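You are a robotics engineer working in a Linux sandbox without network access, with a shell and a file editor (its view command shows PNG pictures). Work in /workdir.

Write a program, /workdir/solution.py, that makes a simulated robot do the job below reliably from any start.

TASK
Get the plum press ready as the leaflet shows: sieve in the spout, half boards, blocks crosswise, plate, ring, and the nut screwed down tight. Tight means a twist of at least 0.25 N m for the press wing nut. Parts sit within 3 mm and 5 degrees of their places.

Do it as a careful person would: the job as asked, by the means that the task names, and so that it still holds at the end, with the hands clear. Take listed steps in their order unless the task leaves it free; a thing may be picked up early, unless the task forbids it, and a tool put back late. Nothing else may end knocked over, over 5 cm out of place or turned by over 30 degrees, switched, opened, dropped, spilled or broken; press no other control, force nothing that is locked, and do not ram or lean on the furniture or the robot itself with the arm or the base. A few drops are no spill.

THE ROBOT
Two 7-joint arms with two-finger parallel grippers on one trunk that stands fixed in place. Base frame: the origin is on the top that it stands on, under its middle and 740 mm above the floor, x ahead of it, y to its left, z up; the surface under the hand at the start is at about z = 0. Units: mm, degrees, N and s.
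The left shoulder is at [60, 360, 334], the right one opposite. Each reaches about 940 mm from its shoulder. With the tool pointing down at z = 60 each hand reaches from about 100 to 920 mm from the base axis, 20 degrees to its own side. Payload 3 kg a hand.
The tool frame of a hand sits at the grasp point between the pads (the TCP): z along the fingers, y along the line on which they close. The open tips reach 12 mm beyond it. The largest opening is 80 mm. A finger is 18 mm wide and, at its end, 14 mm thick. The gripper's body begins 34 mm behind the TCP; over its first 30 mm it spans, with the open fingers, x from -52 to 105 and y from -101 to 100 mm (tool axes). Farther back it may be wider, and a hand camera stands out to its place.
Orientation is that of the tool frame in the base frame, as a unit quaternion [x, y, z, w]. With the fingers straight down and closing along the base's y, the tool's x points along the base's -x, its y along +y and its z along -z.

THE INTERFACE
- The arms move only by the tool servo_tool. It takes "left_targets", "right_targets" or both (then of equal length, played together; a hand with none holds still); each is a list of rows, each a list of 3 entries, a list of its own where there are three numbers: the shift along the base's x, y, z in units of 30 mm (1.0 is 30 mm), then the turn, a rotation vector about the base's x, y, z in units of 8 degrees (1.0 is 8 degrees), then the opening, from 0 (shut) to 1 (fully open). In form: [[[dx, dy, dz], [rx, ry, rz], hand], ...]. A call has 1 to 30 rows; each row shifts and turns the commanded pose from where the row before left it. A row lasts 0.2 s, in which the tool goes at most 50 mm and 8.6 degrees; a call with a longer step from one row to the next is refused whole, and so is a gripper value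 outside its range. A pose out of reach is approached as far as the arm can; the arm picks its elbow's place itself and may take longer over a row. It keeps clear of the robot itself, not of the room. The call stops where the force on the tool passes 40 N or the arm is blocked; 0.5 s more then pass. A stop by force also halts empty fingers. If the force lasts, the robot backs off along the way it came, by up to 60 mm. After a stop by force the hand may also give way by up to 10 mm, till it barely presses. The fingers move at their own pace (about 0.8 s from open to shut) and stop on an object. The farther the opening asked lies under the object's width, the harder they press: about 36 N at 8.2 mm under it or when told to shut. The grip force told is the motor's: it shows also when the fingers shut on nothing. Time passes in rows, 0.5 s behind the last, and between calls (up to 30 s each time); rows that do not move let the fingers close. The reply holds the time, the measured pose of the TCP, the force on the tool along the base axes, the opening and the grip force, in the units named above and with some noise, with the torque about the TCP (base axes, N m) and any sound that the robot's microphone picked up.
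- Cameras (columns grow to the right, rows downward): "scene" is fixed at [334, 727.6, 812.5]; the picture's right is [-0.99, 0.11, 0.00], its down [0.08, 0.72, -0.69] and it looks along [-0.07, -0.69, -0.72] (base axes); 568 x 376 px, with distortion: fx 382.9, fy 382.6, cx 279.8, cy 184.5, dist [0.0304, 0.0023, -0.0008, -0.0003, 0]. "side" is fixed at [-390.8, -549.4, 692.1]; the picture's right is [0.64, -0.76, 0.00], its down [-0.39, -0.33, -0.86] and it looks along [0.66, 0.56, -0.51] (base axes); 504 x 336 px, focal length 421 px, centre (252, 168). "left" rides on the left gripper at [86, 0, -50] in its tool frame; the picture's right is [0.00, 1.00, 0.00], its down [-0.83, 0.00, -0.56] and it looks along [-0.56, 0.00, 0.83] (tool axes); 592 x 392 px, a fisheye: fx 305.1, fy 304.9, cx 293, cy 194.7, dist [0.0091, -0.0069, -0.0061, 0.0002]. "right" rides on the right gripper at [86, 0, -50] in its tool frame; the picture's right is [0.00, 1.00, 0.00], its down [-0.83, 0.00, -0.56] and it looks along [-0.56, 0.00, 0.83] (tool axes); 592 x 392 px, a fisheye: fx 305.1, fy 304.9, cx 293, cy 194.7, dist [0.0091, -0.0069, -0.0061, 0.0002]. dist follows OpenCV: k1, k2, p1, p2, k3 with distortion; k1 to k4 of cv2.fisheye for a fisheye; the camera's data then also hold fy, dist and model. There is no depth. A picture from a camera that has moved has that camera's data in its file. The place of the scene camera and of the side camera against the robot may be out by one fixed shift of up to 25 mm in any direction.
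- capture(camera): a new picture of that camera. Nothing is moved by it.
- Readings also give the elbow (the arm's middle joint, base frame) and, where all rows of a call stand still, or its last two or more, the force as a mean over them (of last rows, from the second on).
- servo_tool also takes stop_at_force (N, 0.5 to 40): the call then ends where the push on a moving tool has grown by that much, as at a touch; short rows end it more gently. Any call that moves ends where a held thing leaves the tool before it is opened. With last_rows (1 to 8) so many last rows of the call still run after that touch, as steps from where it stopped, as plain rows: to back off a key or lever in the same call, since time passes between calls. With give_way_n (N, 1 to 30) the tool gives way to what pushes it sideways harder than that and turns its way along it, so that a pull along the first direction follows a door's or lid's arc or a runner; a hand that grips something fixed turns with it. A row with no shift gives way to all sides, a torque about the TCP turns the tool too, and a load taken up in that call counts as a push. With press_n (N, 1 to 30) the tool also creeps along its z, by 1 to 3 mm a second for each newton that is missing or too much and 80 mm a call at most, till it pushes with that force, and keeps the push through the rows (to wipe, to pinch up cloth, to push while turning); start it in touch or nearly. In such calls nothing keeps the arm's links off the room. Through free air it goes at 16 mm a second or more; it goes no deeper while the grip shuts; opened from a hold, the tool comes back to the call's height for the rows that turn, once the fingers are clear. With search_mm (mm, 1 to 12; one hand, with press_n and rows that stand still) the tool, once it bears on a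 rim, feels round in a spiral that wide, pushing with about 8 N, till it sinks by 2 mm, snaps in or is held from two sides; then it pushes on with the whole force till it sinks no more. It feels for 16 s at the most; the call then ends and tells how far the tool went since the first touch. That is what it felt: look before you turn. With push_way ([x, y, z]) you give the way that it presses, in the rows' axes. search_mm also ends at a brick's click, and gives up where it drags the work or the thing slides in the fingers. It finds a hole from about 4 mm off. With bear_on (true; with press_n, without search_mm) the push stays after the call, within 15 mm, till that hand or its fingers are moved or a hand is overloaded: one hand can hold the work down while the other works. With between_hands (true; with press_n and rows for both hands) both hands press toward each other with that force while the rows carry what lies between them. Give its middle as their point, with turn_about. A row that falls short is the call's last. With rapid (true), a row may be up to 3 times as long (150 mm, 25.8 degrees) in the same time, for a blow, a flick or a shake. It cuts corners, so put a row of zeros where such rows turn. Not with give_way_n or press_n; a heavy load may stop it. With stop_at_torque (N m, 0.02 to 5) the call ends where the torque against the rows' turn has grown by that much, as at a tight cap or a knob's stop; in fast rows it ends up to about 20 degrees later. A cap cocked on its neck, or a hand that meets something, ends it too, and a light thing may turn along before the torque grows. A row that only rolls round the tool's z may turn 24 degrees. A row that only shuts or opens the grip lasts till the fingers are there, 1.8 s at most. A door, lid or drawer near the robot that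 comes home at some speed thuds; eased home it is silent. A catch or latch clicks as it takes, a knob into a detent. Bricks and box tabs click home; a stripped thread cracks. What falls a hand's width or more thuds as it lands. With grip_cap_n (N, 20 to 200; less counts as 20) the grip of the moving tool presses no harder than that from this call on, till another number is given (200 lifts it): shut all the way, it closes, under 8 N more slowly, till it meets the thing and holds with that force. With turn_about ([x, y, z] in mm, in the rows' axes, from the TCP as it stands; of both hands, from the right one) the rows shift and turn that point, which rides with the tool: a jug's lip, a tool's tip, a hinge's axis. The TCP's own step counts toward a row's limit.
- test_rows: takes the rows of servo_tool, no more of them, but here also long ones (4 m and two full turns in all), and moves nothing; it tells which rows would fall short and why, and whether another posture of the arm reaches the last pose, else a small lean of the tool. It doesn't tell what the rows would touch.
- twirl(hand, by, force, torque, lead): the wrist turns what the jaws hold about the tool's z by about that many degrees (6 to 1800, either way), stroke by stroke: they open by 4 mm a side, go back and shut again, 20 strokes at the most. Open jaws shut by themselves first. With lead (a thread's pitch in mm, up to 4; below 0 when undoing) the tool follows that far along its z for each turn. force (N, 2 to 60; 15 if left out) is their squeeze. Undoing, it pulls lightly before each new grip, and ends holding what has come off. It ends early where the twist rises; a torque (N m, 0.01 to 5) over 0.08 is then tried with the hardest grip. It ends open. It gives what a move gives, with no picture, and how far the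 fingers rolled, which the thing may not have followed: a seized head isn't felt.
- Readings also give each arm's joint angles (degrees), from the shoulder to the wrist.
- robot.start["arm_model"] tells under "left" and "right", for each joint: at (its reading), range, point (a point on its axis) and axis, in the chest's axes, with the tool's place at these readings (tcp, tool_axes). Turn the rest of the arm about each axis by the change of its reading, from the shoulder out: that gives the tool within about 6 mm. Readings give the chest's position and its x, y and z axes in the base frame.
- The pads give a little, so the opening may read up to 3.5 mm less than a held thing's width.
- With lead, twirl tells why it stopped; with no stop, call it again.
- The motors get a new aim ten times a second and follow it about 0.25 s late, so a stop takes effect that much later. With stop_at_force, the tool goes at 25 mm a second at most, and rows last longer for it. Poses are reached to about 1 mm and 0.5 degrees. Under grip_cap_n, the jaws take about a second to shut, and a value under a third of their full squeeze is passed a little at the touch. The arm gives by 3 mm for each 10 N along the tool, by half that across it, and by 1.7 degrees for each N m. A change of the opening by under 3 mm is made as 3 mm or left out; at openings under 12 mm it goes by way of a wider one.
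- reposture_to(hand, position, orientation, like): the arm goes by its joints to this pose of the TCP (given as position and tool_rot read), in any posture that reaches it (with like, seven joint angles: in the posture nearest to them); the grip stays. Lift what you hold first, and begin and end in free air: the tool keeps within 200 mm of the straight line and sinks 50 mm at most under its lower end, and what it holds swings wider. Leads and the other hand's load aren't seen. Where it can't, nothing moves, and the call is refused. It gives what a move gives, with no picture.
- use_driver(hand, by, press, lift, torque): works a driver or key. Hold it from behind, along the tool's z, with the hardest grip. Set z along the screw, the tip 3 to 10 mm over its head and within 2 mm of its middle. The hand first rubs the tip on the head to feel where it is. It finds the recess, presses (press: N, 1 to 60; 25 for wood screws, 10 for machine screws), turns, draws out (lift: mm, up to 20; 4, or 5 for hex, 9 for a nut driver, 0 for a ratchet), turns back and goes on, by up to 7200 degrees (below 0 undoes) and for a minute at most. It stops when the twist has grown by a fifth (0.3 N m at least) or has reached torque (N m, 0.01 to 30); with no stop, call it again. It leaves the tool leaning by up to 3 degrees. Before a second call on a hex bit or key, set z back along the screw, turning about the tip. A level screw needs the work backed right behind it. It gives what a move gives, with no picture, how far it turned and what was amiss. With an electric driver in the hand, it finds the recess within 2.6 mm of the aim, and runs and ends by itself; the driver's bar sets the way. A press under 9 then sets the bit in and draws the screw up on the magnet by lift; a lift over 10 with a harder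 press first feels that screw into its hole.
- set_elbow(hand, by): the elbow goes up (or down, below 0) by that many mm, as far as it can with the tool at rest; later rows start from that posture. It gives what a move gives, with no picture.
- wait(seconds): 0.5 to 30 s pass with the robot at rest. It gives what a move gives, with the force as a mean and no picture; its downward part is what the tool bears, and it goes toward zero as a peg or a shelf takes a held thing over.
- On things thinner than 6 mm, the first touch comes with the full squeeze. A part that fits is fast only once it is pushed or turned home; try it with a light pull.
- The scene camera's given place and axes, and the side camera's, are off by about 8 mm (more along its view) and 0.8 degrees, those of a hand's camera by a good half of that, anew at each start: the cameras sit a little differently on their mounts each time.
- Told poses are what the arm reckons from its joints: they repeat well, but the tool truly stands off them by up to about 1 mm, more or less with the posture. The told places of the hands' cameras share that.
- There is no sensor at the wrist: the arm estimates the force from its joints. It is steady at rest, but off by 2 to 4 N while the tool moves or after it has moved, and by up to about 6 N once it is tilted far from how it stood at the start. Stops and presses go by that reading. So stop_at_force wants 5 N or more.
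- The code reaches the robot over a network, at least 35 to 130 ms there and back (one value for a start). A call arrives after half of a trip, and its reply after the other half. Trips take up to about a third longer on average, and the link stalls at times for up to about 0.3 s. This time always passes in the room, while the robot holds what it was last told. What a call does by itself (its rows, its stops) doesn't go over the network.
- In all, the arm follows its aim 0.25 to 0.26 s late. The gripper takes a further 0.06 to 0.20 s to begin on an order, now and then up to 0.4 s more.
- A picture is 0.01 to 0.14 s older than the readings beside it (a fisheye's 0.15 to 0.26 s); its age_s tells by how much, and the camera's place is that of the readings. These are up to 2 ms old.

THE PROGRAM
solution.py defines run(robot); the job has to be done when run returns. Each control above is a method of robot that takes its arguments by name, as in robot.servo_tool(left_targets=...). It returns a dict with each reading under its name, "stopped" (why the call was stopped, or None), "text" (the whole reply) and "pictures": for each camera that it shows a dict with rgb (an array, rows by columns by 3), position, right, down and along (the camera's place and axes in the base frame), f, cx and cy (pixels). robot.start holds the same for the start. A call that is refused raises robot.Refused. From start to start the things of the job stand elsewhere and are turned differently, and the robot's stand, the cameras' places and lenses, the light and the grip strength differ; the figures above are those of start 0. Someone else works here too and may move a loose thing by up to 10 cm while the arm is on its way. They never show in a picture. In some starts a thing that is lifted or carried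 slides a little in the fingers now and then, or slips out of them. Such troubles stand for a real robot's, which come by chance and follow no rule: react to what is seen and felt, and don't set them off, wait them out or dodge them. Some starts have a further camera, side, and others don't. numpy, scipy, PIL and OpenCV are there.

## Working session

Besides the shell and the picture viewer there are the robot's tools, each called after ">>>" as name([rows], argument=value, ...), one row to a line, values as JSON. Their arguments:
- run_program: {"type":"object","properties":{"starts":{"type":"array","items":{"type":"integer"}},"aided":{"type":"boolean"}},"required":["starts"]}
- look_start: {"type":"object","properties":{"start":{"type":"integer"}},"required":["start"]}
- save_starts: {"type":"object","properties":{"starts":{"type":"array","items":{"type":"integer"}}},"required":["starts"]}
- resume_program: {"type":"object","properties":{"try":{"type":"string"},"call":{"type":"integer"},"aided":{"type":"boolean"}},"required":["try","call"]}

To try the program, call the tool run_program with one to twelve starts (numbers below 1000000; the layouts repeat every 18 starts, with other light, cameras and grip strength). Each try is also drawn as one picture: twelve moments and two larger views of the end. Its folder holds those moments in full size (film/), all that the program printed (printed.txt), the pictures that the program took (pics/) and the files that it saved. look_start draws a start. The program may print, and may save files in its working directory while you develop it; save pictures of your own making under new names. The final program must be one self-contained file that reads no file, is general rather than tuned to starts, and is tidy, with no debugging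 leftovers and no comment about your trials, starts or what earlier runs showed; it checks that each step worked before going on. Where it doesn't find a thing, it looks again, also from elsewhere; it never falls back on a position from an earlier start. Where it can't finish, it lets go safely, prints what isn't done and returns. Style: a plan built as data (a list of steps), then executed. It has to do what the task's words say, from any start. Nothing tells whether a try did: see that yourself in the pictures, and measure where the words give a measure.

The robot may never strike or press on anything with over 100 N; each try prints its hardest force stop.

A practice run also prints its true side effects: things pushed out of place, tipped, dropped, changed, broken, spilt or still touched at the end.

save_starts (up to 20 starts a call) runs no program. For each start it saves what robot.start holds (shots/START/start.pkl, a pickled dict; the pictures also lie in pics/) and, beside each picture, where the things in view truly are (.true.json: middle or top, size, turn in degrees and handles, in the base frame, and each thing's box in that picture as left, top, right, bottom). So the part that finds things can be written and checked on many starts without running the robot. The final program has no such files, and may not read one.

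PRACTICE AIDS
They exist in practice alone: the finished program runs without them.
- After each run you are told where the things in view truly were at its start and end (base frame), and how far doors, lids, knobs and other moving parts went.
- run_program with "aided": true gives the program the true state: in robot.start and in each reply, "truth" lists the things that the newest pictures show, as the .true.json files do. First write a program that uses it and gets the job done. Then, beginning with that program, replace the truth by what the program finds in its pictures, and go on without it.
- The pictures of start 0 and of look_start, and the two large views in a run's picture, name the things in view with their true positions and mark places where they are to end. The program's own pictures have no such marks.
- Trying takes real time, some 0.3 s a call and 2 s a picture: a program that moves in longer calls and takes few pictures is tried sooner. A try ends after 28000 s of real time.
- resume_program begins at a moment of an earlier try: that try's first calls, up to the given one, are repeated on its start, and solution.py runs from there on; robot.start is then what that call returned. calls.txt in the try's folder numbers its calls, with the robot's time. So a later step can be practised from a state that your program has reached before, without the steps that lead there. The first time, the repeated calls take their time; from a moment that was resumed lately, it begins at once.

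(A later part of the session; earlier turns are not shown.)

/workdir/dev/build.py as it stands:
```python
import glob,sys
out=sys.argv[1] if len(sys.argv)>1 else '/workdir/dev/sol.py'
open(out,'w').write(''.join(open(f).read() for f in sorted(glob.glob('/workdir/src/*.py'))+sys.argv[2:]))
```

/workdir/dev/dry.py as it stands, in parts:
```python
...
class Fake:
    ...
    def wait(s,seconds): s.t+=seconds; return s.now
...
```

View /workdir/tmp/m173.png

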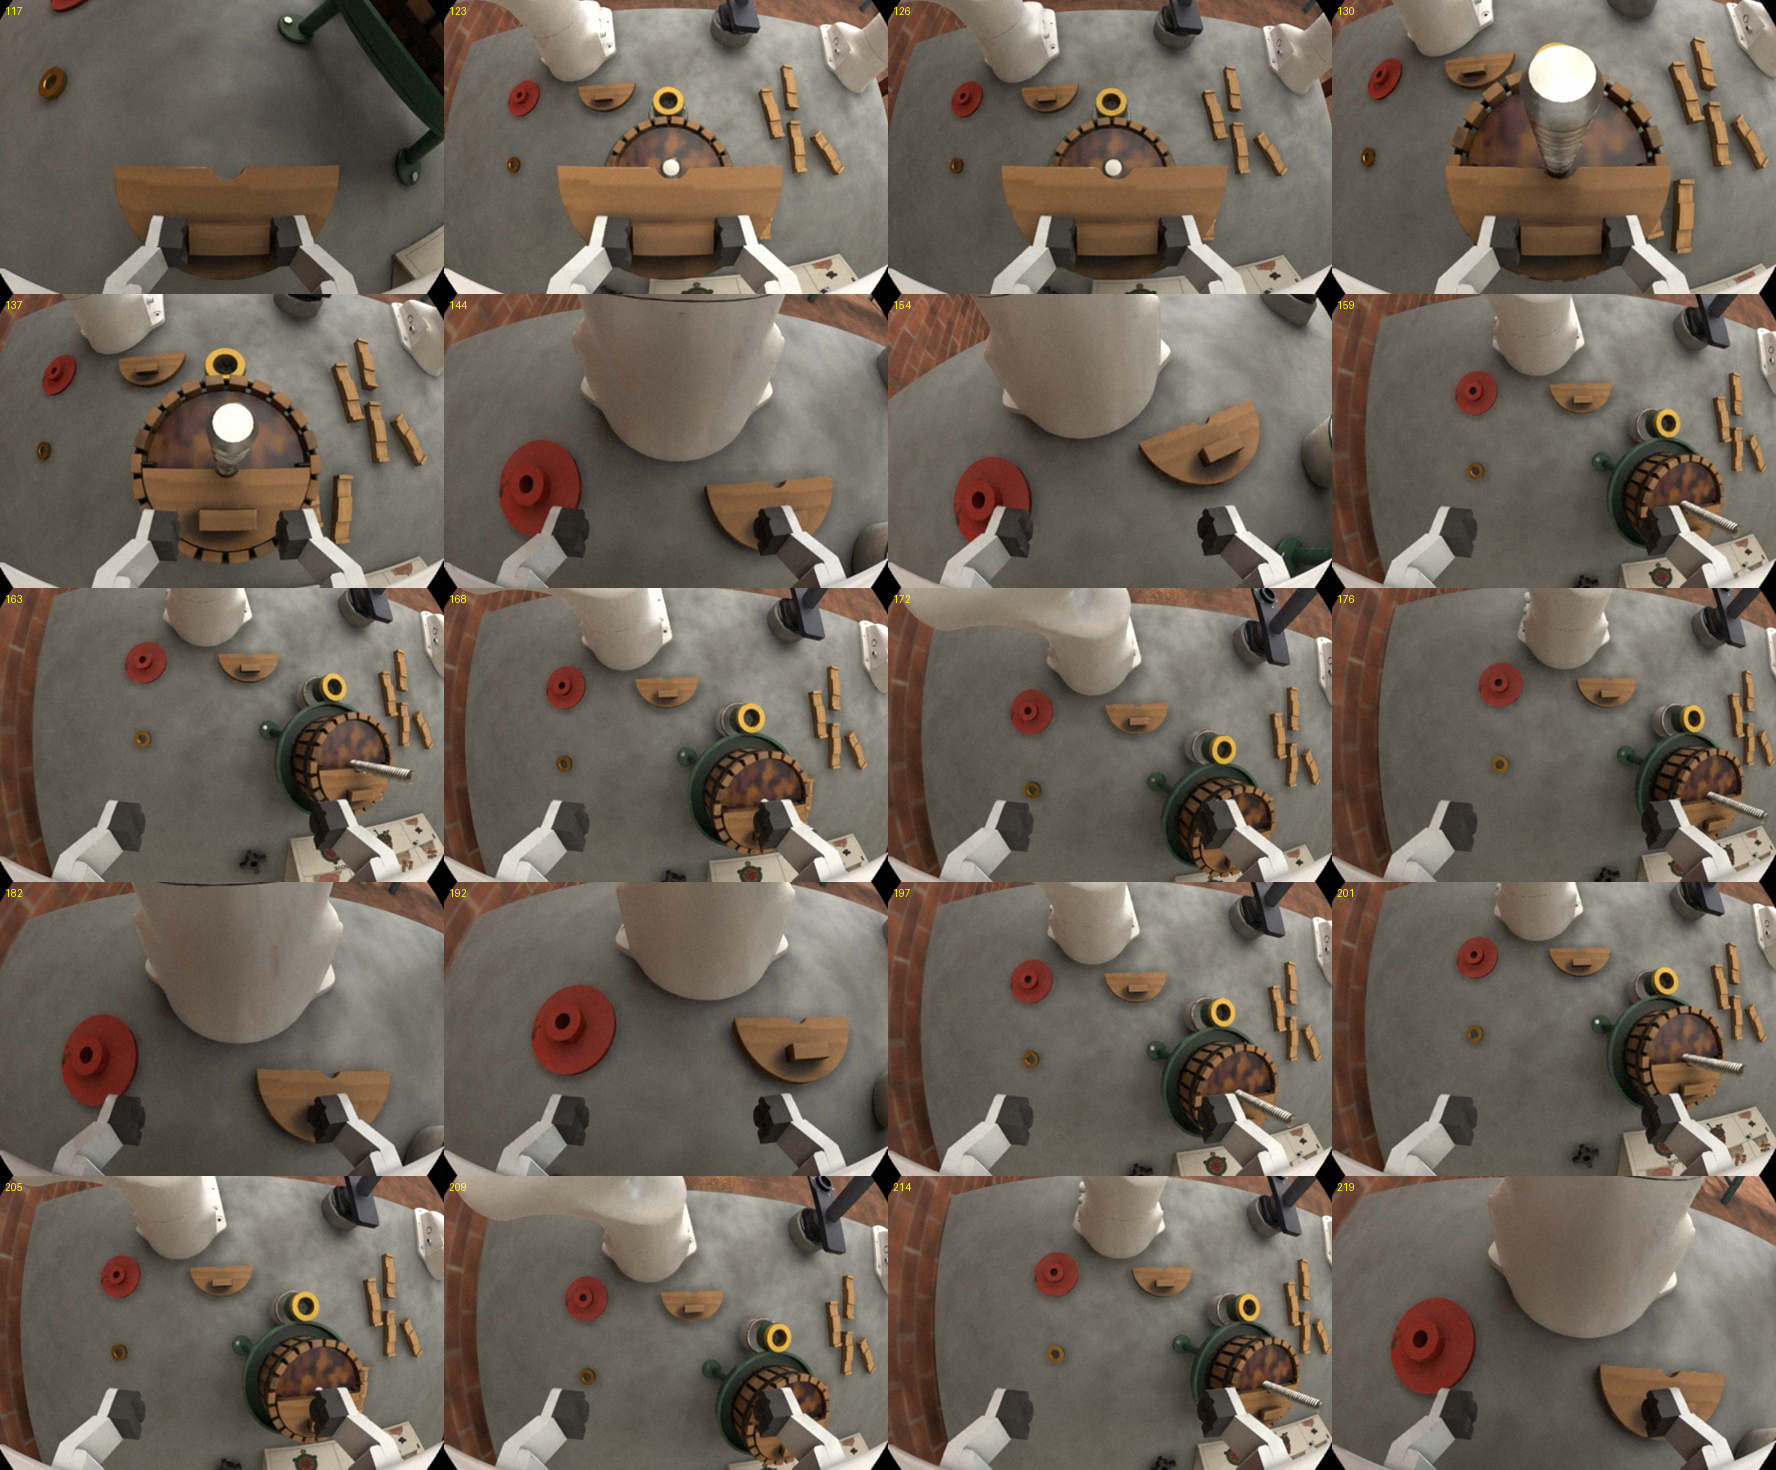

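```bash
cd /workdir && sed -n 140,156p runs/037_start173/calls.txt; echo; sed -n 180,194p runs/037_start173/calls.txt; echo; sed -n 380,400p runs/037_start173/calls.txt; cat dev/resume.py; cat dev/debug.py | head -80; grep -n "def touches_on" -A22 solution.py
```

```text
140 244.0 s servo_tool
141 245.0 s wait
142 245.1 s capture
143 245.3 s test_rows
144 246.2 s servo_tool
145 247.3 s wait
146 247.4 s capture
147 247.6 s test_rows
148 248.5 s servo_tool
149 249.6 s wait
150 249.7 s capture
151 279.7 s test_rows
152 283.1 s servo_tool
153 284.6 s servo_tool
154 285.7 s wait
155 285.8 s capture
156 287.2 s servo_tool

180 340.4 s capture
181 340.6 s test_rows
182 341.6 s servo_tool
183 342.7 s wait
184 342.7 s capture
185 372.8 s test_rows
186 375.4 s servo_tool
187 376.5 s wait
188 376.5 s capture
189 377.9 s servo_tool
190 380.3 s servo_tool
191 383.9 s servo_tool
192 385.4 s servo_tool
193 415.5 s test_rows
194 417.1 s servo_tool

380 861.6 s servo_tool
381 866.5 s servo_tool
382 868.1 s servo_tool
383 869.2 s test_rows
384 870.8 s servo_tool
385 873.7 s servo_tool
386 874.8 s wait
387 874.9 s capture
388 875.9 s servo_tool
389 877.6 s servo_tool
390 879.0 s servo_tool
391 880.5 s servo_tool
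392 881.6 s wait
393 881.6 s capture
394 883.0 s test_rows
395 886.4 s servo_tool
396 889.7 s servo_tool
397 891.3 s servo_tool
398 892.4 s wait
399 892.4 s capture
400 893.3 s servo_tool
# usage: resume.py run call [experiment.py] : builds solution.py that resumes from the last step mark at or before that call; prints the call to resume from
import sys,pickle,subprocess
run,call=sys.argv[1],int(sys.argv[2])
D=pickle.load(open(f'/workdir/runs/{run}/debug.pkl','rb'))
e=[x for x in D[1] if x[0]<=call][-1]
m=pickle.load(open('/workdir/shots/0/start.pkl','rb'))['arm_model']
open('/workdir/tmp/resume.py','w').write(f'\nARM_MODEL = {m!r}\nRESUME = {pickle.dumps(e)!r}\n')
subprocess.run(['python','/workdir/dev/build.py','/workdir/solution.py','/workdir/dev/debug.py','/workdir/tmp/resume.py']+sys.argv[3:])
print(e[0],e[1])


# ======== development logging
import time as _time, pickle as _pickle, traceback as _tb
np.set_printoptions(precision=1, suppress=True, linewidth=200)
_LOG = []; _J = []; _N = [0]; _ST = []
def _say(*a):
    t = _J[0].arms[0].readings['t'] if _J else 0
    _LOG.append(f'[{_N[0]} {t:.0f}] ' + ' '.join(str(x) for x in a))
    open('debug.txt', 'w').write('\n'.join(_LOG) + '\n')
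def _six(a, b): return np.r_[between(a, b)]
def _wrap(cls, name, show):
    f = getattr(cls, name)
    def g(*a, **k):
        r = f(*a, **k); show(r, *a, **k); return r
    setattr(cls, name, g)
_settle = settle
def settle(views, body, slack, sweep, hiders=(), about=None, calibrate=False):
    p0 = body.pose; f = _settle(views, body, slack, sweep, hiders, about, calibrate)
    nm = body.kind.name if hasattr(body, 'kind') else 'press' if body.shape is PRESS else 'leaflet'
    if slack[0] != 8:
        _say('   fit', nm, 'in hand' if about is not None else '', f'{f:.2f}', 'moved', _six(p0, body.pose), 'at', body.pose[:3, 3], np.r_[between(np.eye(4), views[0].mount)] if calibrate else '', 'pic', getattr(views[0], 'n', 0))
        _ST.append((getattr(views[0], 'n', 0), nm, p0, body.pose, f, views[0].mount.copy()))
    return f
_best_of = best_of
def best_of(views, body, guesses, *a, **k):
    global settle
    p0 = body.pose; keep = settle; cnt = [0]
    def counted(*x, **y): cnt[0] += 1; return _settle(*x, **y)
    settle = counted
    try: f = _best_of(views, body, guesses, *a, **k)
    finally: settle = keep
    nm = body.kind.name if hasattr(body, 'kind') else 'press'
    _say('   fit', nm, 'in hand' if k.get('about') is not None and nm != 'press' else '', f'{f:.2f}', 'moved', _six(p0, body.pose), 'at', body.pose[:3, 3], 'pic', getattr(views[0], 'n', 0), f'best of {cnt[0]}' * (cnt[0] > 1))
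    _ST.append((getattr(views[0], 'n', 0), nm, p0, body.pose, f, views[0].mount.copy()))
    return f
def _lk(r, arm): r.n = _N[0]; _PIC.append((_N[0], arm.name, arm.width))
_PIC = []
_wrap(Arm, 'look', _lk)
_wrap(Arm, 'travel', lambda r, arm, goal, *a: _say('  travel', arm.name, arm.polar(goal).round(), 'err', _six(goal, arm.pose), 'q', arm.reading('joint angles').round()))
_wrap(Arm, 'slide', lambda r, arm, goal, *a, **k: (k or r) and _say('  slide', arm.name, 'err', _six(goal, arm.pose), 'F', arm.reading('wrist_force'), 'w', arm.width, r))
_sj = Arm.set_jaws
def _sj2(arm, o):
    c = o != arm.asked; _sj(arm, o)
    if c: _say('  jaws', round(o, 1), '->', arm.width, 'F', arm.reading('wrist_force'))
Arm.set_jaws = _sj2
_wrap(Arm, 'reaches', lambda r, arm, *a: r or _say('  NOT REACHED', _LAST[0]['text'].split('(')[-1][:80]))
_wrap(Job, '__init__', lambda r, job, *a: _J.append(job))
_eo = error_of
def error_of(part, goal):
    r = _eo(part, goal); _say('  ERROR', part.kind.name, f'{3 * r:.1f}', _six(goal, part.pose)); return r
_LAST = [None]; _TR = []
_wrap(Job, 'reach', lambda r, job, arm, tool, o=None, **k: r and _say('  REACH', arm.name, arm.polar(tool).round(), 'opening', o))
def _desc(p): return f'{p.kind.name} {p.middle.round()} tilt {np.degrees(np.arccos(np.clip(p.pose[2, 2], -1, 1))):.0f}'
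def _pre(cls, name, show):
    f = getattr(cls, name)
    def g(*a, **k): show(*a, **k); return f(*a, **k)
    setattr(cls, name, g)
_pre(Arm, 'follow', lambda arm, poses: _say('  follow', arm.name, len(poses), arm.polar(poses[-1]).round()) if RESUME else 0)
_pre(Job, 'inspect', lambda job, spot: _say('  INSPECT', spot.round(), [k.name for k in job.missing()]))
_wrap(Job, 'forget', lambda r, job, p: _say('  FORGET', _desc(p)))
_pre(Job, 'undo', lambda job, p: p in job.placed and _say('  UNDO', _desc(p)))
_pre(Job, 'put_down', lambda job, arm: _say('  PUT_DOWN'))
_wrap(Job, 'set_aside', lambda r, job, arm: _say('  SET_ASIDE', r))
_wrap(Job, 'hand_over', lambda r, job, arm: _say('  HAND_OVER', r))
_wrap(Job, 'meetings', lambda r, job, g, t: _say('  MEETINGS', len(r), [(g.polar(x[0]).round(), t.polar(x[0] @ g.load.pose @ x[1]).round()) for x in r[:1]]))
_wrap(Job, 'approach', lambda r, job, parts, room: _say('  GRASP', room, r and (_desc(r.part), round(r.width, 1), round(r.cost, 1))))
_fs = find_stray
def find_stray(*a):
    global settle
    keep = settle; settle = _settle
    try: r = _fs(*a)
    finally: settle = keep
    _say('  STRAY', a[2].name, r[0] and _desc(r[0]), round(r[1]), [(e['centre'], e['tilt']) for n, t in _TR[-5:-4] for e in t if r[0] and norm(e['centre'] - r[0].middle) < 20])
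    if r[0]: _ST.append((a[0][0].n, a[2].name, r[0].pose, r[0].pose, 2, a[0][0].mount.copy()))
    return r
class _Quit(Exception): pass
class _Robot:
    def __init__(s, r): s.r = r
    def __getattr__(s, n):
1242:def touches_on(part, dice):
1243-    """Many poses in which a finger of the open hand bears on the top of the part, and how askew each is."""
1244-    share, heading, tilt, roll = dice.uniform([-1, 0, -33, -42], [1, 360, 55, 42], (12000, 4)).T
1245-    size, points = part.shape.high - part.shape.low, part.points
1246-    spots = points.mean(0) + np.outer(share, part.pose[:3, size.argmax()] * (size.max() / 2 - 16))
1247-    spots[:, 2] = [points[norm((points - spot)[:, :2]) < 19, 2].max(initial=0) for spot in spots]
1248-    return fingers_at(spots, heading, tilt, roll), np.abs(np.abs(roll) - 10) / 30 + 2 * np.abs(share)
1249-
1250-
1251-def cost_of(arm, tools, openings, bodies, distances, least, away=above):
1252-    """How cramped and awkward it is to come to each pose from these distances (inf: it can't be done)."""
1253-    tools = np.reshape(tools, (-1, 4, 4))
1254-    openings = np.broadcast_to(openings, len(tools))
1255-    costs = np.where(tools[:, 2, 2] < (-0.4 if away is above else 0.5), 0, np.inf)
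1256-    for distance, first in product(distances, range(0, len(tools), 500)):
1257-        live = first + np.flatnonzero(np.isfinite(costs[first:first + 500]))
1258-        if len(live):
1259-            gap, strain = arm.judge(away(tools[live], distance), openings[live], bodies)
1260-            cramp = np.where(gap > least, 8 * (least + 0.3) / (np.maximum(gap, least) + 0.3), np.inf)
1261-            costs[live] += (strain + cramp) / (1 + 2 * (distance > 0))
1262-    return costs
1263-
1264-
```

```bash
cd /workdir && cat src/d_motion.py
```

```text
# ---------------------------------------------------------------- the arms

ROW_MM, ROW_DEGREES, FULL_OPENING = 30.0, 8.0, 80.0
BASE_SPACE, SHOULDER_SPACE = 103.0, 145.0  # how near a hand may come to an arm's upright axis and to its shoulder
ELBOW_ASIDE = 110.0  # how far an elbow may stand beside its arm's upright plane


class Setback(Exception):
    """Something did not go as planned, and has to be looked at again."""


class NoWay(Setback):
    """No clear way was found for a move."""


class Hopeless(Setback):
    """Another attempt would not help."""


def clearance(balls, bodies):
    """For each set of balls (x, y, z, radius), the least gap to the bodies."""
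    flat = balls.reshape(-1, 4)
    gaps = np.full(len(flat), FAR)
    for body in bodies:
        size = norm(body.shape.high - body.shape.low) / 2
        near = np.flatnonzero(norm(flat[:, :3] - body.middle) - flat[:, 3] < size + FAR)
        gaps[near] = np.minimum(gaps[near], body.distance(flat[near, :3], flat[near, 3]))
    return gaps.reshape(balls.shape[:2]).min(1)


def carried(poses, balls):
    points = put(poses, balls[..., :3])
    return np.concatenate([points, np.broadcast_to(balls[..., 3:], (*points.shape[:2], 1))], 2)


def above(tool, height):
    """The tool, or a stack of them, drawn back upward in the plane of its fingers."""
    jaws = tool[..., :3, 1]
    return pose(height * unit(UP - jaws * jaws[..., 2:])) @ tool


def behind(tool, distance):
    return tool @ pose((0, 0, -distance))


class Linkage:
    """The kinematics of one arm, for many postures at once."""

    def __init__(self, start, name):
        model = start["arm_model"][name]
        chest = pose(start["chest position"])
        chest[:3, :3] = np.transpose(start["chest axes"])
        self.at = np.array(model["at"])
        self.low, self.high = np.transpose(model["range"])
        self.points = put(chest, np.array(model["point"]))
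        self.axes = unit(np.array(model["axis"]) @ chest[:3, :3].T)
        self.tcp = put(chest, np.array(model["tcp"]))
        self.tool_axes = chest[:3, :3] @ np.transpose(model["tool_axes"])

    def forward(self, joints):
        turn, shift = np.tile(np.eye(3), (len(joints), 1, 1)), 0
        points, axes = [], []
        for point, axis, angle in zip(self.points, self.axes, np.radians(joints - self.at).T):
            points.append(turn @ point + shift)
            axes.append(turn @ axis)
            turn = turn @ Rotation.from_rotvec(angle[:, None] * axis).as_matrix()
            shift = points[-1] - turn @ point
        return turn @ self.tcp + shift, turn @ self.tool_axes, np.stack(points, 1), np.stack(axes, 1)

    def solve(self, poses, joints, rounds=25):
        """Joint angles near the given ones for each pose, and by how much they miss it."""
        for _ in range(rounds):
            tcp, turn, points, axes = self.forward(joints)
            miss = np.c_[(poses[:, :3, 3] - tcp) / 300,
                         Rotation.from_matrix(poses[:, :3, :3] @ turn.transpose(0, 2, 1)).as_rotvec()]
            slopes = np.concatenate([np.cross(axes, tcp[:, None] - points) / 300, axes], 2)
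            for _ in range(2):
                damped = slopes.transpose(0, 2, 1) @ slopes + 1e-3 * np.eye(6)
                step = (slopes @ np.linalg.solve(damped, miss[..., None]))[..., 0]
                at_stop = ((joints <= self.low) & (step < 0)) | ((joints >= self.high) & (step > 0))
                slopes = slopes * ~at_stop[..., None]
            step /= np.maximum(1, np.abs(step).max(1, keepdims=True) / 0.35)
            joints = np.clip(joints + np.degrees(step), self.low, self.high)
        return joints, 300 * norm(miss)

    def next_posture(self, tool, joints):
        return self.solve(tool[None], joints[None], rounds=5)[0][0]

    def elbow_aside(self, joints):
        shoulder, *_, elbow, wrist = self.forward(joints[None])[2][0, :5]
        return abs(dot(elbow - shoulder, unit(np.cross(UP, wrist - shoulder))))

    def stretch(self, poses, joints):
        """How many of the poses the hand goes through, a few at least, till the elbow has strayed aside."""
        for count, tool in enumerate(poses, 1):
            joints = self.next_posture(tool, joints)
            if count > 3 and self.elbow_aside(joints) > ELBOW_ASIDE + 10:
                return count
        return len(poses)

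    def balls(self, joints):
        """The wrist, the forearm and the elbow as balls; the elbow's leaves it room to stray."""
        _, _, points, axes = self.forward(joints)
        wrist, elbow, pitch = points[:, 4], points[:, 3], axes[:, 5]
        centres = [wrist + 70 * pitch, wrist - 70 * pitch]
        centres += [wrist + share * (elbow - wrist) for share in (0, 0.2, 0.4, 0.7, 1)]
        radii = np.tile([66] * 6 + [150], (len(joints), 1))
        return np.dstack([np.stack(centres, 1), radii])


class Arm:
    """One arm with its hand and camera.  Both arms share the `readings`, and the `doubts`:
    the spots that have to be looked at again."""

    def __init__(self, robot, name, readings, doubts):
        self.robot, self.name, self.readings, self.doubts = robot, name, readings, doubts
        self.side = 1 if name == "left" else -1
        self.other = None
        self.linkage = Linkage(robot.start, name)
        self.shoulder = self.linkage.points[0]
        self.mount = np.eye(4)
        self.asked = FULL_OPENING
        self.dice = np.random.default_rng(0)
        self.load = None  # the part held, with its pose in the tool frame
        self.load_width, self.tries = 0.0, 0
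        self.aside = True  # whether it is out of the other arm's way
        self.held_up = []  # the goals on the way to which it was held up

    def reading(self, name):
        return np.array(self.readings[f"{self.name}_{name}"])

    @property
    def pose(self):
        frame = pose(self.reading("position"))
        frame[:3, :3] = Rotation.from_quat(self.reading("tool_rot")).as_matrix()
        return frame

    @property
    def width(self):
        return float(self.reading("width"))

    @property
    def held(self):
        """The load where it is now."""
        return self.load.at(self.pose @ self.load.pose)

    @property
    def bodies(self):
        return [Body(hand(round(self.width)), self.pose)] + ([self.held] if self.load else [])

    def note(self, reply):
        """Takes in the robot's reply, and tells why the call was stopped, if it was."""
        self.readings.update(reply)
        for arm in (self, self.other):
            if arm.load and arm.width < max(arm.load_width - 6, arm.load_width / 2):
                part, arm.load = arm.held, None
                self.doubts.append(part.middle)
                raise Setback(f"the {part.kind.name} slipped out of the hand")
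        return reply["stopped"]

    def look(self):
        self.note(self.robot.wait(seconds=0.5))
        return View(self.robot.capture(camera=self.name)["pictures"][self.name], self.mount, self.width)

    # Paths run straight in polar terms: radius, bearing and height from the shoulder, then the
    # hand's heading against that bearing, its tilt and its roll.

    def polar(self, frames):
        offset = frames[..., :3, 3] - self.shoulder
        yaw, tilt, roll = Rotation.from_matrix(frames[..., :3, :3] @ DOWN[:3, :3]).as_euler("ZYX", degrees=True).T
        heading = wrap(yaw - bearing(offset), -45 * self.side)
        return np.stack([norm(offset[..., :2]), bearing(offset), frames[..., 2, 3], heading, tilt, roll], -1)

    def from_polar(self, terms):
        radius, azimuth, z, heading, tilt, roll = np.transpose(terms)
        outward = pose(self.shoulder * [1, 1, 0], azimuth) @ pose(np.c_[radius, 0 * z, z], heading, tilt, roll)
        return outward @ DOWN

    def path(self, corners, step=16.0):
        terms = [corners[0]]
        for a, b in zip(corners, corners[1:]):
            length = norm((b - a) * [1, np.radians(max(a[0], b[0])), 1, 2, 3, 3])
            terms += list(np.linspace(a, b, int(np.ceil(length / step)) + 1)[1:])
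        return self.from_polar(terms)

    def postures(self, poses):
        """For each pose of the hand, the joint angles with the elbow raised, and by how much they miss it."""
        seeds = np.tile([0.0, 15, 0, 125, 0, 50, 0], (len(poses), 1))
        seeds[:, [0, 2, 6]] = self.side * self.polar(poses)[:, [1, 1, 3]] * [-0.5, -0.45, 0.9]
        return self.linkage.solve(poses, seeds)

    def judge(self, poses, opening, bodies, load=None):
        """For each pose of the hand, the gap to the bodies and how awkward it is (inf: out of reach)."""
        poses = np.asarray(poses)
        terms = self.polar(poses)
        joints, miss = self.postures(poses)
        balls = carried(poses, hand_balls(opening))
        gap = np.minimum(clearance(balls, bodies), clearance(self.linkage.balls(joints), bodies))
        if load:
            gap = np.minimum(gap, clearance(carried(poses @ load.pose, load.shape.outline), bodies))
        offsets = balls[..., :3] - self.shoulder * np.array([[1, 1, 1], [1, -1, 1]])[:, None, None]
        room = np.minimum(norm(offsets[..., :2]) - BASE_SPACE, norm(offsets) - SHOULDER_SPACE)
        own = (room - balls[..., 3]).min((0, 2))
        low = (balls[..., 2] - balls[..., 3] - 3 * (HAND_BALLS[:, 2] < -10)).min(1)
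        spare = np.minimum(joints - self.linkage.low, self.linkage.high - joints).min(1)
        strain = (2 * ramp(spare, 15, 0) + 3 * ramp(joints[:, 5], 30, 0) + 2 * ramp(own, 20, 0)
                  + (terms[:, 3] / 120) ** 2 + 3 * ramp(np.abs(terms[:, 3]), 100, 140) + (terms[:, 0] / 600) ** 2)
        return gap, np.where((miss < 1) & (own > 0) & (low > 0.5) & (spare > 0.5), strain, np.inf)

    def grazes(self, poses, last, bodies):
        """Whether the forearm would graze a body on the way through the poses and straight on to the last.
        Left to itself the arm moves its joints as little as it can, and so leaves the planned postures."""
        shifts = np.linspace(0, 1, 10)[:, None] * between(poses[-1], last)[0]
        poses = np.concatenate([poses, pose(shifts) @ poses[-1]])
        postures = [self.reading("joint angles")]
        for tool, raised in zip(poses, self.postures(poses)[0]):
            joints = self.linkage.next_posture(tool, postures[-1])
            postures.append(raised if self.linkage.elbow_aside(joints) > ELBOW_ASIDE else joints)
        gaps = clearance(self.linkage.balls(np.array(postures))[:, :-1], bodies)
        return gaps.min() < min(gaps[0] - 1, 5)

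    def rows(self, poses):
        rows = []
        for a, b in zip(poses, poses[1:]):
            shift, turn = between(a, b)
            rows.append([list(shift / ROW_MM), list(turn / ROW_DEGREES), self.asked / FULL_OPENING])
        return rows

    def reaches(self, poses, last):
        """Asks the robot whether the hand can go from where it is through these poses."""
        chosen = np.unique(np.linspace(0, len(poses) - 1, 29).round().astype(int))
        rows = self.rows([self.pose, *poses[chosen], last])
        return "fall short" not in self.robot.test_rows(**{f"{self.name}_targets": rows})["text"]

    def play(self, rows, **options):
        for first in range(0, len(rows), 30):
            stopped = self.note(self.robot.servo_tool(**{f"{self.name}_targets": rows[first:first + 30]}, **options))
            if stopped:
                return stopped
        return None

    def slide(self, goal, step=10.0, **options):
        """A short, straight move.  Tells why it was stopped, if it was."""
        shift, turn = between(self.pose, goal)
        count = int(max(norm(shift) / step, 3 * norm(turn) / step)) + 1
        row = [list(shift / count / ROW_MM), list(turn / count / ROW_DEGREES), self.asked / FULL_OPENING]
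        return self.play([row] * count, **options)

    def feel_to(self, goal, step):
        """Moves toward the goal till something is met, and tells how far short it stays.
        After a stop it yields a little to the side; the stop counts once it repeats at the same place."""
        short, unloaded = np.inf, self.reading("wrist_force")
        for _ in range(6):
            stopped = self.slide(goal, step, stop_at_force=7)
            before, short = short, norm(between(self.pose, goal)[0])
            if not stopped or short < 2.5 or short > before - 1.5:
                break
            goal = shifted(goal, *np.clip(0.12 * (self.reading("wrist_force") - unloaded)[:2], -0.8, 0.8))
        return short

    def screw(self, angle, step, **options):
        """Turns the hand clockwise about the upright."""
        count = round(abs(angle) / step)
        row = [[0, 0, 0], [0, 0, -angle / count / ROW_DEGREES], self.asked / FULL_OPENING]
        return self.play([row] * count, **options)

    def set_jaws(self, opening):
        if opening != self.asked:
            self.asked = min(float(opening), FULL_OPENING)
            self.play(self.rows([self.pose] * 3))

    def catch(self, part, hold, width):
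        """Shuts the jaws on the part, and tells whether they hold it."""
        self.set_jaws(0)
        if max(width - 7, width / 2) < self.width < width + 2:
            self.load, self.load_width, self.tries = part.at(inv(hold)), self.width, 0
        return self.load is not None

    def routes(self, start, goal, opening, bodies):
        """The clear ways from one pose to another, best first, each with its gaps.
        Plain arches are tried first, then arches that swerve at both ends."""
        a, b = self.polar(start), self.polar(goal)
        levels = sorted({max(a[2], b[2], level) for level in (0, 130, 230, 340, 400)})

        def arch(first, last, z):
            return [a, first, *[np.r_[end[:2], max(z, end[2]), end[3:]] for end in (first, last)], last, b]

        def swerve(end):
            change = self.dice.normal(size=6) * [45, 7, 30, 20, 8, 0] + [15, 0, 50, -0.15 * end[3], 0, 0]
            return end + change * self.dice.random()

        ways, roomy = [], False
        options = [[a, b]] + [arch(a, b, z) for z in levels]
        for _ in range(5):
            for corners in options:
                poses = self.path(corners)
                gap, strain = self.judge(poses, opening, bodies, self.load)
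                least = np.min([np.where(norm((poses - poses[end])[:, :3, 3]) < 130, bound, FAR)
                                for end, bound in ((0, gap[0] - 1), (-1, max(gap[-1] - 1, 0)))], 0)
                if np.all(gap > np.minimum(least, 5)) and np.isfinite(strain[1:]).all():
                    ways.append(((1 + 0.3 * strain[1:] + 8 * ramp(gap[1:], 30, 0) ** 2).sum(), poses, gap))
                    roomy |= np.all(gap > np.minimum(least, 15))
            if roomy:
                break
            options = [arch(swerve(a), swerve(b), self.dice.choice(levels)) for _ in range(12)]
        return [way[1:] for way in sorted(ways, key=lambda way: way[0])]

    def raise_elbow(self):
        """Brings back an elbow that has strayed aside: the ways are planned with it raised."""
        if self.linkage.elbow_aside(self.reading("joint angles")) > ELBOW_ASIDE:
            self.note(self.robot.set_elbow(hand=self.name, by=300))

    def follow(self, poses):
        """Goes through the poses, one to a row.  Where it is held up, it backs off along them."""
        last = 0
        while last < len(poses) - 1:
            first = last
            last += self.linkage.stretch(poses[first + 1:first + 15], self.reading("joint angles"))
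            stopped = self.play(self.rows(poses[first:last + 1]))
            if stopped or apart(self.pose, poses[last]) > 10:
                self.held_up.append(poses[-1])
                reached = np.argmin([apart(self.pose, tool) for tool in poses])
                for tool in poses[:reached][::-1][1:6:2]:
                    self.slide(tool)
                self.raise_elbow()
                raise Setback(f"the {self.name} arm was held up: {stopped}")
            self.raise_elbow()

    def travel(self, goal, bodies, opening=None, then=None):
        """Goes to the goal by a clear way, the slower the nearer it passes to things, and has the
        jaws at `opening` there.  The pose `then` has to be in reach from the goal."""
        opening = self.asked if opening is None else opening
        narrow, last = min(self.asked, opening), goal if then is None else then
        failures = sum(apart(goal, earlier) < 50 for earlier in self.held_up)
        ways = self.routes(self.pose, goal, self.width if self.load else narrow, bodies) if failures < 2 else []
        for poses, gap in ways[:4]:
            if not self.grazes(poses, last, bodies) and self.reaches(poses, last):
                break
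        else:
            raise NoWay(f"the {self.name} arm has no clear way")
        moves = [between(a, b) for a, b in zip(poses, poses[1:])]
        paces = np.clip(0.7 * np.minimum(gap[:-1], gap[1:]), 7, 40)
        times = np.cumsum([0] + [max(norm(shift) / pace, norm(turn) / min(8, pace / 3), 1e-6)
                                 for (shift, turn), pace in zip(moves, paces)])
        ticks = np.linspace(0, times[-1], int(times[-1]) + 2)
        timed = np.transpose([np.interp(ticks, times, column) for column in self.polar(poses).T])
        self.aside = False
        self.set_jaws(narrow)
        self.follow(self.from_polar(timed))
        if self.grazes(goal[None], last, bodies):
            raise NoWay(f"the {self.name} forearm has no room to go on")
        self.set_jaws(opening)
```

```bash
cd /workdir && grep -n "capture" runs/037_start173/calls.txt | sed -n 18,60p | awk -F: '{print $2}' | tr '\n' ';'; echo; ls runs/037_start173/pics/*.png | sed 's/.*\///' | sed -n 5,200p | cut -c1-3 | tr '\n' ' '; echo; head -5 runs/037_start173/calls.txt; cat runs/037_start173/pics/144_right.json; sed -n 80,140p dev/debug.py; grep -n "def fingers_at" -A14 solution.py
```

```text
92 125.0 s capture;98 132.6 s capture;103 138.8 s capture;106 140.9 s capture;109 147.5 s capture;115 154.9 s capture;121 192.8 s capture;129 234.4 s capture;134 240.5 s capture;138 242.8 s capture;142 245.1 s capture;146 247.4 s capture;150 249.7 s capture;155 285.8 s capture;163 327.3 s capture;168 333.6 s capture;172 335.9 s capture;176 338.1 s capture;180 340.4 s capture;184 342.7 s capture;188 376.5 s capture;196 418.2 s capture;201 424.5 s capture;205 426.8 s capture;209 429.0 s capture;213 431.3 s capture;217 433.6 s capture;222 469.9 s capture;230 510.9 s capture;235 518.0 s capture;239 520.4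 s capture;243 522.9 s capture;247 525.3 s capture;251 527.9 s capture;255 561.9 s capture;263 604.0 s capture;268 610.0 s capture;272 612.2 s capture;276 614.5 s capture;281 617.8 s capture;285 620.0 s capture;289 653.9 s capture;293 656.1 s capture;
004 009 016 022 028 032 037 046 050 056 061 067 076 083 091 094 101 110 117 123 126 130 137 144 154 159 163 168 172 176 182 192 197 201 205 209 214 219 228 233 237 241 245 249 255 264 269 273 277 281 285 290 299 304 308 312 317 321 326 330 334 338 342 348 357 362 366 370 374 378 383 392 398 402 406 410 414 419 428 434 440 443 447 453 462 468 473 476 480 486 492 498 503 506 509 515 522 528 533 536 539 545 551 558 563 566 569 575 582 588 593 596 603 609 615 620 623 626 632 641 647 652 655 661 667 673 678 682 688 694 700 705 708 714 721 793 
1 0.2 s test_rows
2 2.6 s servo_tool
3 3.6 s wait
4 3.7 s capture
5 4.0 s test_rows
{"position": [179.0, -358.6, 188.1], "right": [-0.033, 0.999, -0.031], "down": [0.9454, 0.0212, -0.3251], "along": [-0.3242, -0.04, -0.9451], "f": 305.1, "cx": 293.0, "cy": 194.7, "fy": 304.9, "dist": [0.0091, -0.0069, -0.0061, 0.0002], "model": "fisheye", "age_s": 0.178}    def __getattr__(s, n):
        f = getattr(s.r, n)
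        if n in ('start', 'Refused'): return f
        def g(**k):
            _N[0] += 1; r = _LAST[0] = f(**k)
            if n == 'capture' and r.get('truth'): _TR.append((_N[0], r['truth']))
            if r.get('sound') or 'sound' in r.get('text', '') or 'hear' in r.get('text', ''): _say('  SOUND', [l for l in r['text'].split('\n') if 'sound' in l or 'hear' in l])
            if n == 'twirl': _say('  twirl', k, {x: r[x] for x in r if x in ('stopped', 'fingers rolled', 'strokes') or x.startswith(k['hand']) and x.split('_')[1] in ('position', 'torque', 'width', 'wrist')}, r['text'][:300].split('\n')[0])
            if n == 'set_elbow': _say('  ELBOW', k['hand'], np.round(_J[0].arms[k['hand'] == 'right'].reading('joint angles')), '->', np.round(r[k['hand'] + '_joint angles']), np.array(r[k['hand'] + '_position']) - _J[0].arms[k['hand'] == 'right'].reading('position'), r['text'].split('\n')[0][:100])
            if r.get('stopped'): _say('  STOPPED', n, r['stopped'], [(h, np.round(r[h + '_position']), np.round(r[h + '_joint angles'])) for h in ('left', 'right') if h + '_targets' in k])
            return r
        return g
def _state(job):
    return dict(press=job.press.pose, leaflet=job.leaflet and job.leaflet.pose, mounts=[a.mount for a in job.arms], aside=[a.aside for a in job.arms], doubts=list(job.doubts), asked=[a.asked for a in job.arms],
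                loose=[(p.kind.name, p.pose) for p in job.loose], done=[(s.title, p and (p.kind.name, p.pose)) for s, p in job.done.items()], loads=[a.load and (a.load.kind.name, a.load.pose, a.load_width) for a in job.arms])
_STATES = []
def _mark(name):
    f = getattr(Job, name)
    def g(job, step):
        if job.press: _STATES.append((_N[0], step.title, _state(job)))
        _say('STEP', step.title)
        try: return f(job, step)
        except Exception as e: _say('SETBACK', repr(e)); raise
    setattr(Job, name, g)
for _n in {s.action for s in PLAN}: _mark(_n)
class _Resumed:
    def __init__(s, r): s.r = r; s.start = dict(r.start, arm_model=ARM_MODEL)
    def __getattr__(s, n): return getattr(s.r, n)
_run = run
RESUME = EXPERIMENT = None
def run(robot):
    global PLAN
    if RESUME:
        n, title, s = _pickle.loads(RESUME); _N[0] = n
        full = PLAN
        if EXPERIMENT: Job.experiment = EXPERIMENT; PLAN = [Step('experiment', 'experiment')] + PLAN[:getattr(EXPERIMENT, 'then', 0)]; _mark('experiment')
        def init(r, job, *a):
            part = lambda e: e and Part(KINDS[e[0]].shape, e[1], KINDS[e[0]])
            job.press = Body(PRESS, s['press']); job.leaflet = Body(LEAFLET, s['leaflet']); job.fixed.append(Body(WALLS, pose(s['press'][:3, 3])))
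            for i, (a, m, o, l) in enumerate(zip(job.arms, s['mounts'], s['asked'], s.get('loads', (None, None)))): a.mount[:] = m; a.asked = o; a.load = part(l); a.load_width = l[2] if l else 0; a.aside = s['aside'][i] if 'aside' in s else a.name != s['active']
            job.doubts += s.get('doubts', []) + [part(x).middle for x in s.get('lost', []) if x]
            job.loose = [part(e) for e in s['loose']]
            job.done = {x: part(e) for x, e in zip(full, [None] + s['placed'])} if 'placed' in s else {[x for x in full if x.title == t][0]: part(e) for t, e in s['done']}
        _wrap(Job, '__init__', init)
        robot = _Resumed(robot)
    try: _run(_Robot(robot))
    except _Quit: print('quit')
    finally: _say('END cpu', round(_time.process_time())); _pickle.dump((_ST, _STATES, _PIC, _TR), open('debug.pkl', 'wb'))
1157:def fingers_at(spot, heading, tilt, roll=0):
1158-    """The pose of a hand that has the lowest edge of its fingers at the spot;
1159-    with a roll, the lowest corner of its wide open fingers."""
1160-    corner = np.stack(np.broadcast_arrays(-9 * np.sign(tilt), -(FULL_OPENING / 2 + 14) * np.sign(roll), 12), -1)
1161-    return pose(spot, heading, tilt, roll) @ DOWN @ pose(-corner)
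1162-
1163-
1164-def as_set(shape, rows):
1165-    """The set of those holds in which the camera sees the part well: not too near, nor from a block's end."""
1166-    eyes = np.reshape([put(hold, CAMERA[:3, 3]) for hold, _, _ in rows], (-1, 3))
1167-    end_on = (shape is BLOCK) & (norm((eyes - shape.middle)[:, 1:]) < 30)
1168-    rows = list(compress(rows, (shape.distance(eyes) > 25) & ~end_on))
1169-    holds, widths, costs = (np.array([row[column] for row in rows]) for column in range(3))
1170-    return holds.reshape(-1, 4, 4), widths, costs
1171-
```

```bash
cd /workdir && sed -n 118,127p runs/037_start173/calls.txt
cat > solution.py <<'E'
def run(robot):
    print(robot.start["text"][:900])
    r = robot.wait(seconds=1)
    print(r["text"][:900])
    robot.capture(camera="right")
    robot.capture(camera="side")
E
```

```text
118 190.3 s servo_tool
119 191.7 s servo_tool
120 192.7 s wait
121 192.8 s capture
122 194.2 s servo_tool
123 196.6 s servo_tool
124 200.3 s servo_tool
125 201.8 s servo_tool
126 231.9 s test_rows
127 233.3 s servo_tool
```

>>> resume_program(try="037_start173", call=124)

```text
start 173: the program ran to its end; ended at 202 s after 3 calls; force stops 0; side effects: none; picture: runs/038_start173/film.png
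truly, at the start (base frame, mm): half board middle [178.0, -275.0, 14.0], turned -87.0 degrees; half board middle [455.0, -330.0, 14.0], turned -98.0 degrees; notched block middle [376.0, -27.0, 11.0], turned 10.0 degrees; notched block middle [212.0, 62.0, 11.0], turned 9.0 degrees; notched block middle [147.0, 118.0, 11.0], turned -4.0 degrees; notched block middle [404.0, 31.0, 11.0], turned -3.0 degrees; notched block middle [282.0, 113.0, 11.0], turned 2.0 degrees; notched block middle [295.0, 198.0, 11.0], turned 36.0 degrees; pressure plate middle [162.0, -485.0, 11.0], turned -74.0 degrees; thrust ring middle [318.0, -483.0, 5.0], turned -114.0 degrees; juice sieve middle [370.0, -392.0, 15.0], turned -75.0 degrees; press wing nut middle [573.0, -261.0, 12.0], turned -69.0 degrees; press leaflet middle [623.0, 27.0, 133.0], turned -90.0 degrees
truly, at the end (base frame, mm): half board middle [178.0, -275.0, 14.0], turned -87.0 degrees; half board middle [381.0, -149.0, 178.0], turned -89.0 degrees; notched block middle [376.0, -27.0, 11.0], turned 10.0 degrees; notched block middle [212.0, 62.0, 11.0], turned 9.0 degrees; notched block middle [147.0, 118.0, 11.0], turned -4.0 degrees; notched block middle [404.0, 31.0, 11.0], turned -3.0 degrees; notched block middle [282.0, 113.0, 11.0], turned 2.0 degrees; notched block middle [295.0, 198.0, 11.0], turned 36.0 degrees; pressure plate middle [162.0, -485.0, 11.0], turned -74.0 degrees; thrust ring middle [318.0, -483.0, 5.0], turned -114.0 degrees; juice sieve middle [233.0, -150.0, 99.0], turned 61.0 degrees; press wing nut middle [573.0, -261.0, 12.0], turned -69.0 degrees; enamel beaker middle [233.0, -150.0, 26.0], turned -90.0 degrees
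t: 200.3
left_position: [440.6, 389.7, 400.1]
left_tool_rot: [-0.004, 0.985, 0.001, -0.173]
left_wrist_force: [1.2, 0.7, -1.1]
left_torque: [-0.17, 0.22, 0.15]
left_width: 79.9
left_grasp_force: 0.1
left_joint angles: [14.5, -19.3, -16.1, 125.7, -5.2, 92.9, 1.3]
left_elbow: [37.2, 390.2, 658.0]
right_position: [238.2, -409.9, 15.7]
right_tool_rot: [-0.012, 0.894, -0.015, -0.448]
right_wrist_force: [1.0, -0.2, 0.4]
right_torque: [0.19, -0.11, 0.15]
right_width: 79.9
right_grasp_force: 0.4
right_joint angles: [12.1, 24.6, -16.7, 155.1, -0.7, 54.1, -7.4]
right_elbow: [264.1, -341.0, 587.8]
right joints allow a turn about the tool's z of: [170.0, -220.0]
chest position: [-0.1, -0.1, 334.0]
chest axes: [[1.0, 0.0, 0.0], [0.0, 1.0, 0.0], [0.0, 0.0, 1.0]]
stopped in row 16 (right hand): the force on the tool changed by as much as was asked; the commanded pose now lies on the row's line, as far 
t: 201.8
left_position: [440.6, 389.7, 400.1]
left_tool_rot: [-0.004, 0.985, 0.001, -0.173]
left_wrist_force: [1.3, 0.6, -1.1]
left_mean force: [1.32, 0.63, -1.07]
left_torque: [-0.17, 0.24, 0.15]
left_width: 79.9
left_grasp_force: 0.1
left_joint angles: [14.5, -19.3, -16.1, 125.7, -5.2, 92.9, 1.3]
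left_elbow: [37.2, 390.2, 658.0]
right_position: [238.1, -409.8, 15.7]
right_tool_rot: [-0.011, 0.894, -0.016, -0.448]
right_wrist_force: [1.1, -0.3, 0.3]
right_mean force: [1.06, -0.34, 0.32]
right_torque: [0.2, -0.12, 0.15]
right_width: 79.9
right_grasp_force: 0.0
right_joint angles: [12.1, 24.6, -16.7, 155.2, -0.7, 54.1, -7.3]
right_elbow: [264.1, -341.0, 589.0]
chest position: [-0.1, -0.1, 334.0]
chest axes: [[1.0, 0.0, 0.0], [0.0, 1.0, 0.0], [0.0, 0.0, 1.0]]
```

>>> resume_program(try="037_start173", call=123)

```text
start 173: the program ran to its end; ended at 198 s after 3 calls; force stops 0; side effects: none; picture: runs/039_start173/film.png
truly, at the start (base frame, mm): half board middle [178.0, -275.0, 14.0], turned -87.0 degrees; half board middle [455.0, -330.0, 14.0], turned -98.0 degrees; notched block middle [376.0, -27.0, 11.0], turned 10.0 degrees; notched block middle [212.0, 62.0, 11.0], turned 9.0 degrees; notched block middle [147.0, 118.0, 11.0], turned -4.0 degrees; notched block middle [404.0, 31.0, 11.0], turned -3.0 degrees; notched block middle [282.0, 113.0, 11.0], turned 2.0 degrees; notched block middle [295.0, 198.0, 11.0], turned 36.0 degrees; pressure plate middle [162.0, -485.0, 11.0], turned -74.0 degrees; thrust ring middle [318.0, -483.0, 5.0], turned -114.0 degrees; juice sieve middle [370.0, -392.0, 15.0], turned -75.0 degrees; press wing nut middle [573.0, -261.0, 12.0], turned -69.0 degrees; press leaflet middle [623.0, 27.0, 133.0], turned -90.0 degrees
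truly, at the end (base frame, mm): half board middle [178.0, -275.0, 14.0], turned -87.0 degrees; half board middle [381.0, -149.0, 178.0], turned -89.0 degrees; notched block middle [376.0, -27.0, 11.0], turned 10.0 degrees; notched block middle [212.0, 62.0, 11.0], turned 9.0 degrees; notched block middle [147.0, 118.0, 11.0], turned -4.0 degrees; notched block middle [404.0, 31.0, 11.0], turned -3.0 degrees; notched block middle [282.0, 113.0, 11.0], turned 2.0 degrees; notched block middle [295.0, 198.0, 11.0], turned 36.0 degrees; pressure plate middle [162.0, -485.0, 11.0], turned -74.0 degrees; thrust ring middle [318.0, -483.0, 5.0], turned -114.0 degrees; juice sieve middle [233.0, -150.0, 99.0], turned 61.0 degrees; press wing nut middle [573.0, -261.0, 12.0], turned -69.0 degrees; enamel beaker middle [233.0, -150.0, 26.0], turned -90.0 degrees
t: 196.6
left_position: [440.6, 389.7, 400.1]
left_tool_rot: [-0.004, 0.985, 0.001, -0.173]
left_wrist_force: [1.3, 0.7, -1.0]
left_torque: [-0.17, 0.24, 0.15]
left_width: 79.9
left_grasp_force: 0.1
left_joint angles: [14.5, -19.3, -16.1, 125.7, -5.2, 92.9, 1.3]
left_elbow: [37.2, 390.2, 658.0]
right_position: [189.5, -361.4, 35.7]
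right_tool_rot: [-0.01, 0.895, -0.018, -0.446]
right_wrist_force: [0.1, -1.3, 1.2]
right_torque: [0.3, -0.28, 0.05]
right_width: 79.9
right_grasp_force: 0.1
right_joint angles: [16.3, 16.3, -12.6, 165.0, 3.9, 52.3, -2.8]
right_elbow: [224.1, -331.0, 614.8]
right joints allow a turn about the tool's z of: [40.0, -30.0]
chest position: [-0.1, -0.1, 334.0]
chest axes: [[1.0, 0.0, 0.0], [0.0, 1.0, 0.0], [0.0, 0.0, 1.0]]
t: 198.1
left_position: [440.6, 389.7, 400.0]
left_tool_rot: [-0.004, 0.985, 0.001, -0.173]
left_wrist_force: [1.5, 0.6, -1.1]
left_mean force: [1.38, 0.62, -1.08]
left_torque: [-0.16, 0.26, 0.15]
left_width: 79.9
left_grasp_force: 0.1
left_joint angles: [14.5, -19.3, -16.1, 125.7, -5.2, 92.9, 1.3]
left_elbow: [37.2, 390.2, 658.0]
right_position: [189.4, -361.4, 35.8]
right_tool_rot: [-0.01, 0.895, -0.018, -0.446]
right_wrist_force: [0.0, -1.2, 1.1]
right_mean force: [0.05, -1.24, 1.1]
right_torque: [0.3, -0.28, 0.07]
right_width: 79.9
right_grasp_force: 0.0
right_joint angles: [16.3, 16.3, -12.6, 165.1, 3.9, 52.3, -2.8]
right_elbow: [224.1, -331.0, 614.8]
chest position: [-0.1, -0.1, 334.0]
chest axes: [[1.0, 0.0, 0.0], [0.0, 1.0, 0.0], [0.0, 0.0, 1.0]]
```

```bash
cd /workdir && ls runs/039_start173/pics runs/038_start173/pics && python - <<'E'
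from PIL import Image
import glob
fs=sorted(glob.glob('runs/039_start173/pics/*.png'))[-2:]+sorted(glob.glob('runs/038_start173/pics/*.png'))[-2:]
print(fs)
im=Image.new('RGB',(1780,1180))
for i,f in enumerate(fs):
    p=Image.open(f).convert('RGB'); p=p.resize((888,588)); im.paste(p,((i%2)*890,(i//2)*590))
im.save('tmp/m173b.png')
E
```

```text
runs/038_start173/pics:
151_right.json
151_right.png
152_side.json
152_side.png

runs/039_start173/pics:
150_right.json
150_right.png
151_side.json
151_side.png
['runs/039_start173/pics/150_right.png', 'runs/039_start173/pics/151_side.png', 'runs/038_start173/pics/151_right.png', 'runs/038_start173/pics/152_side.png']
```

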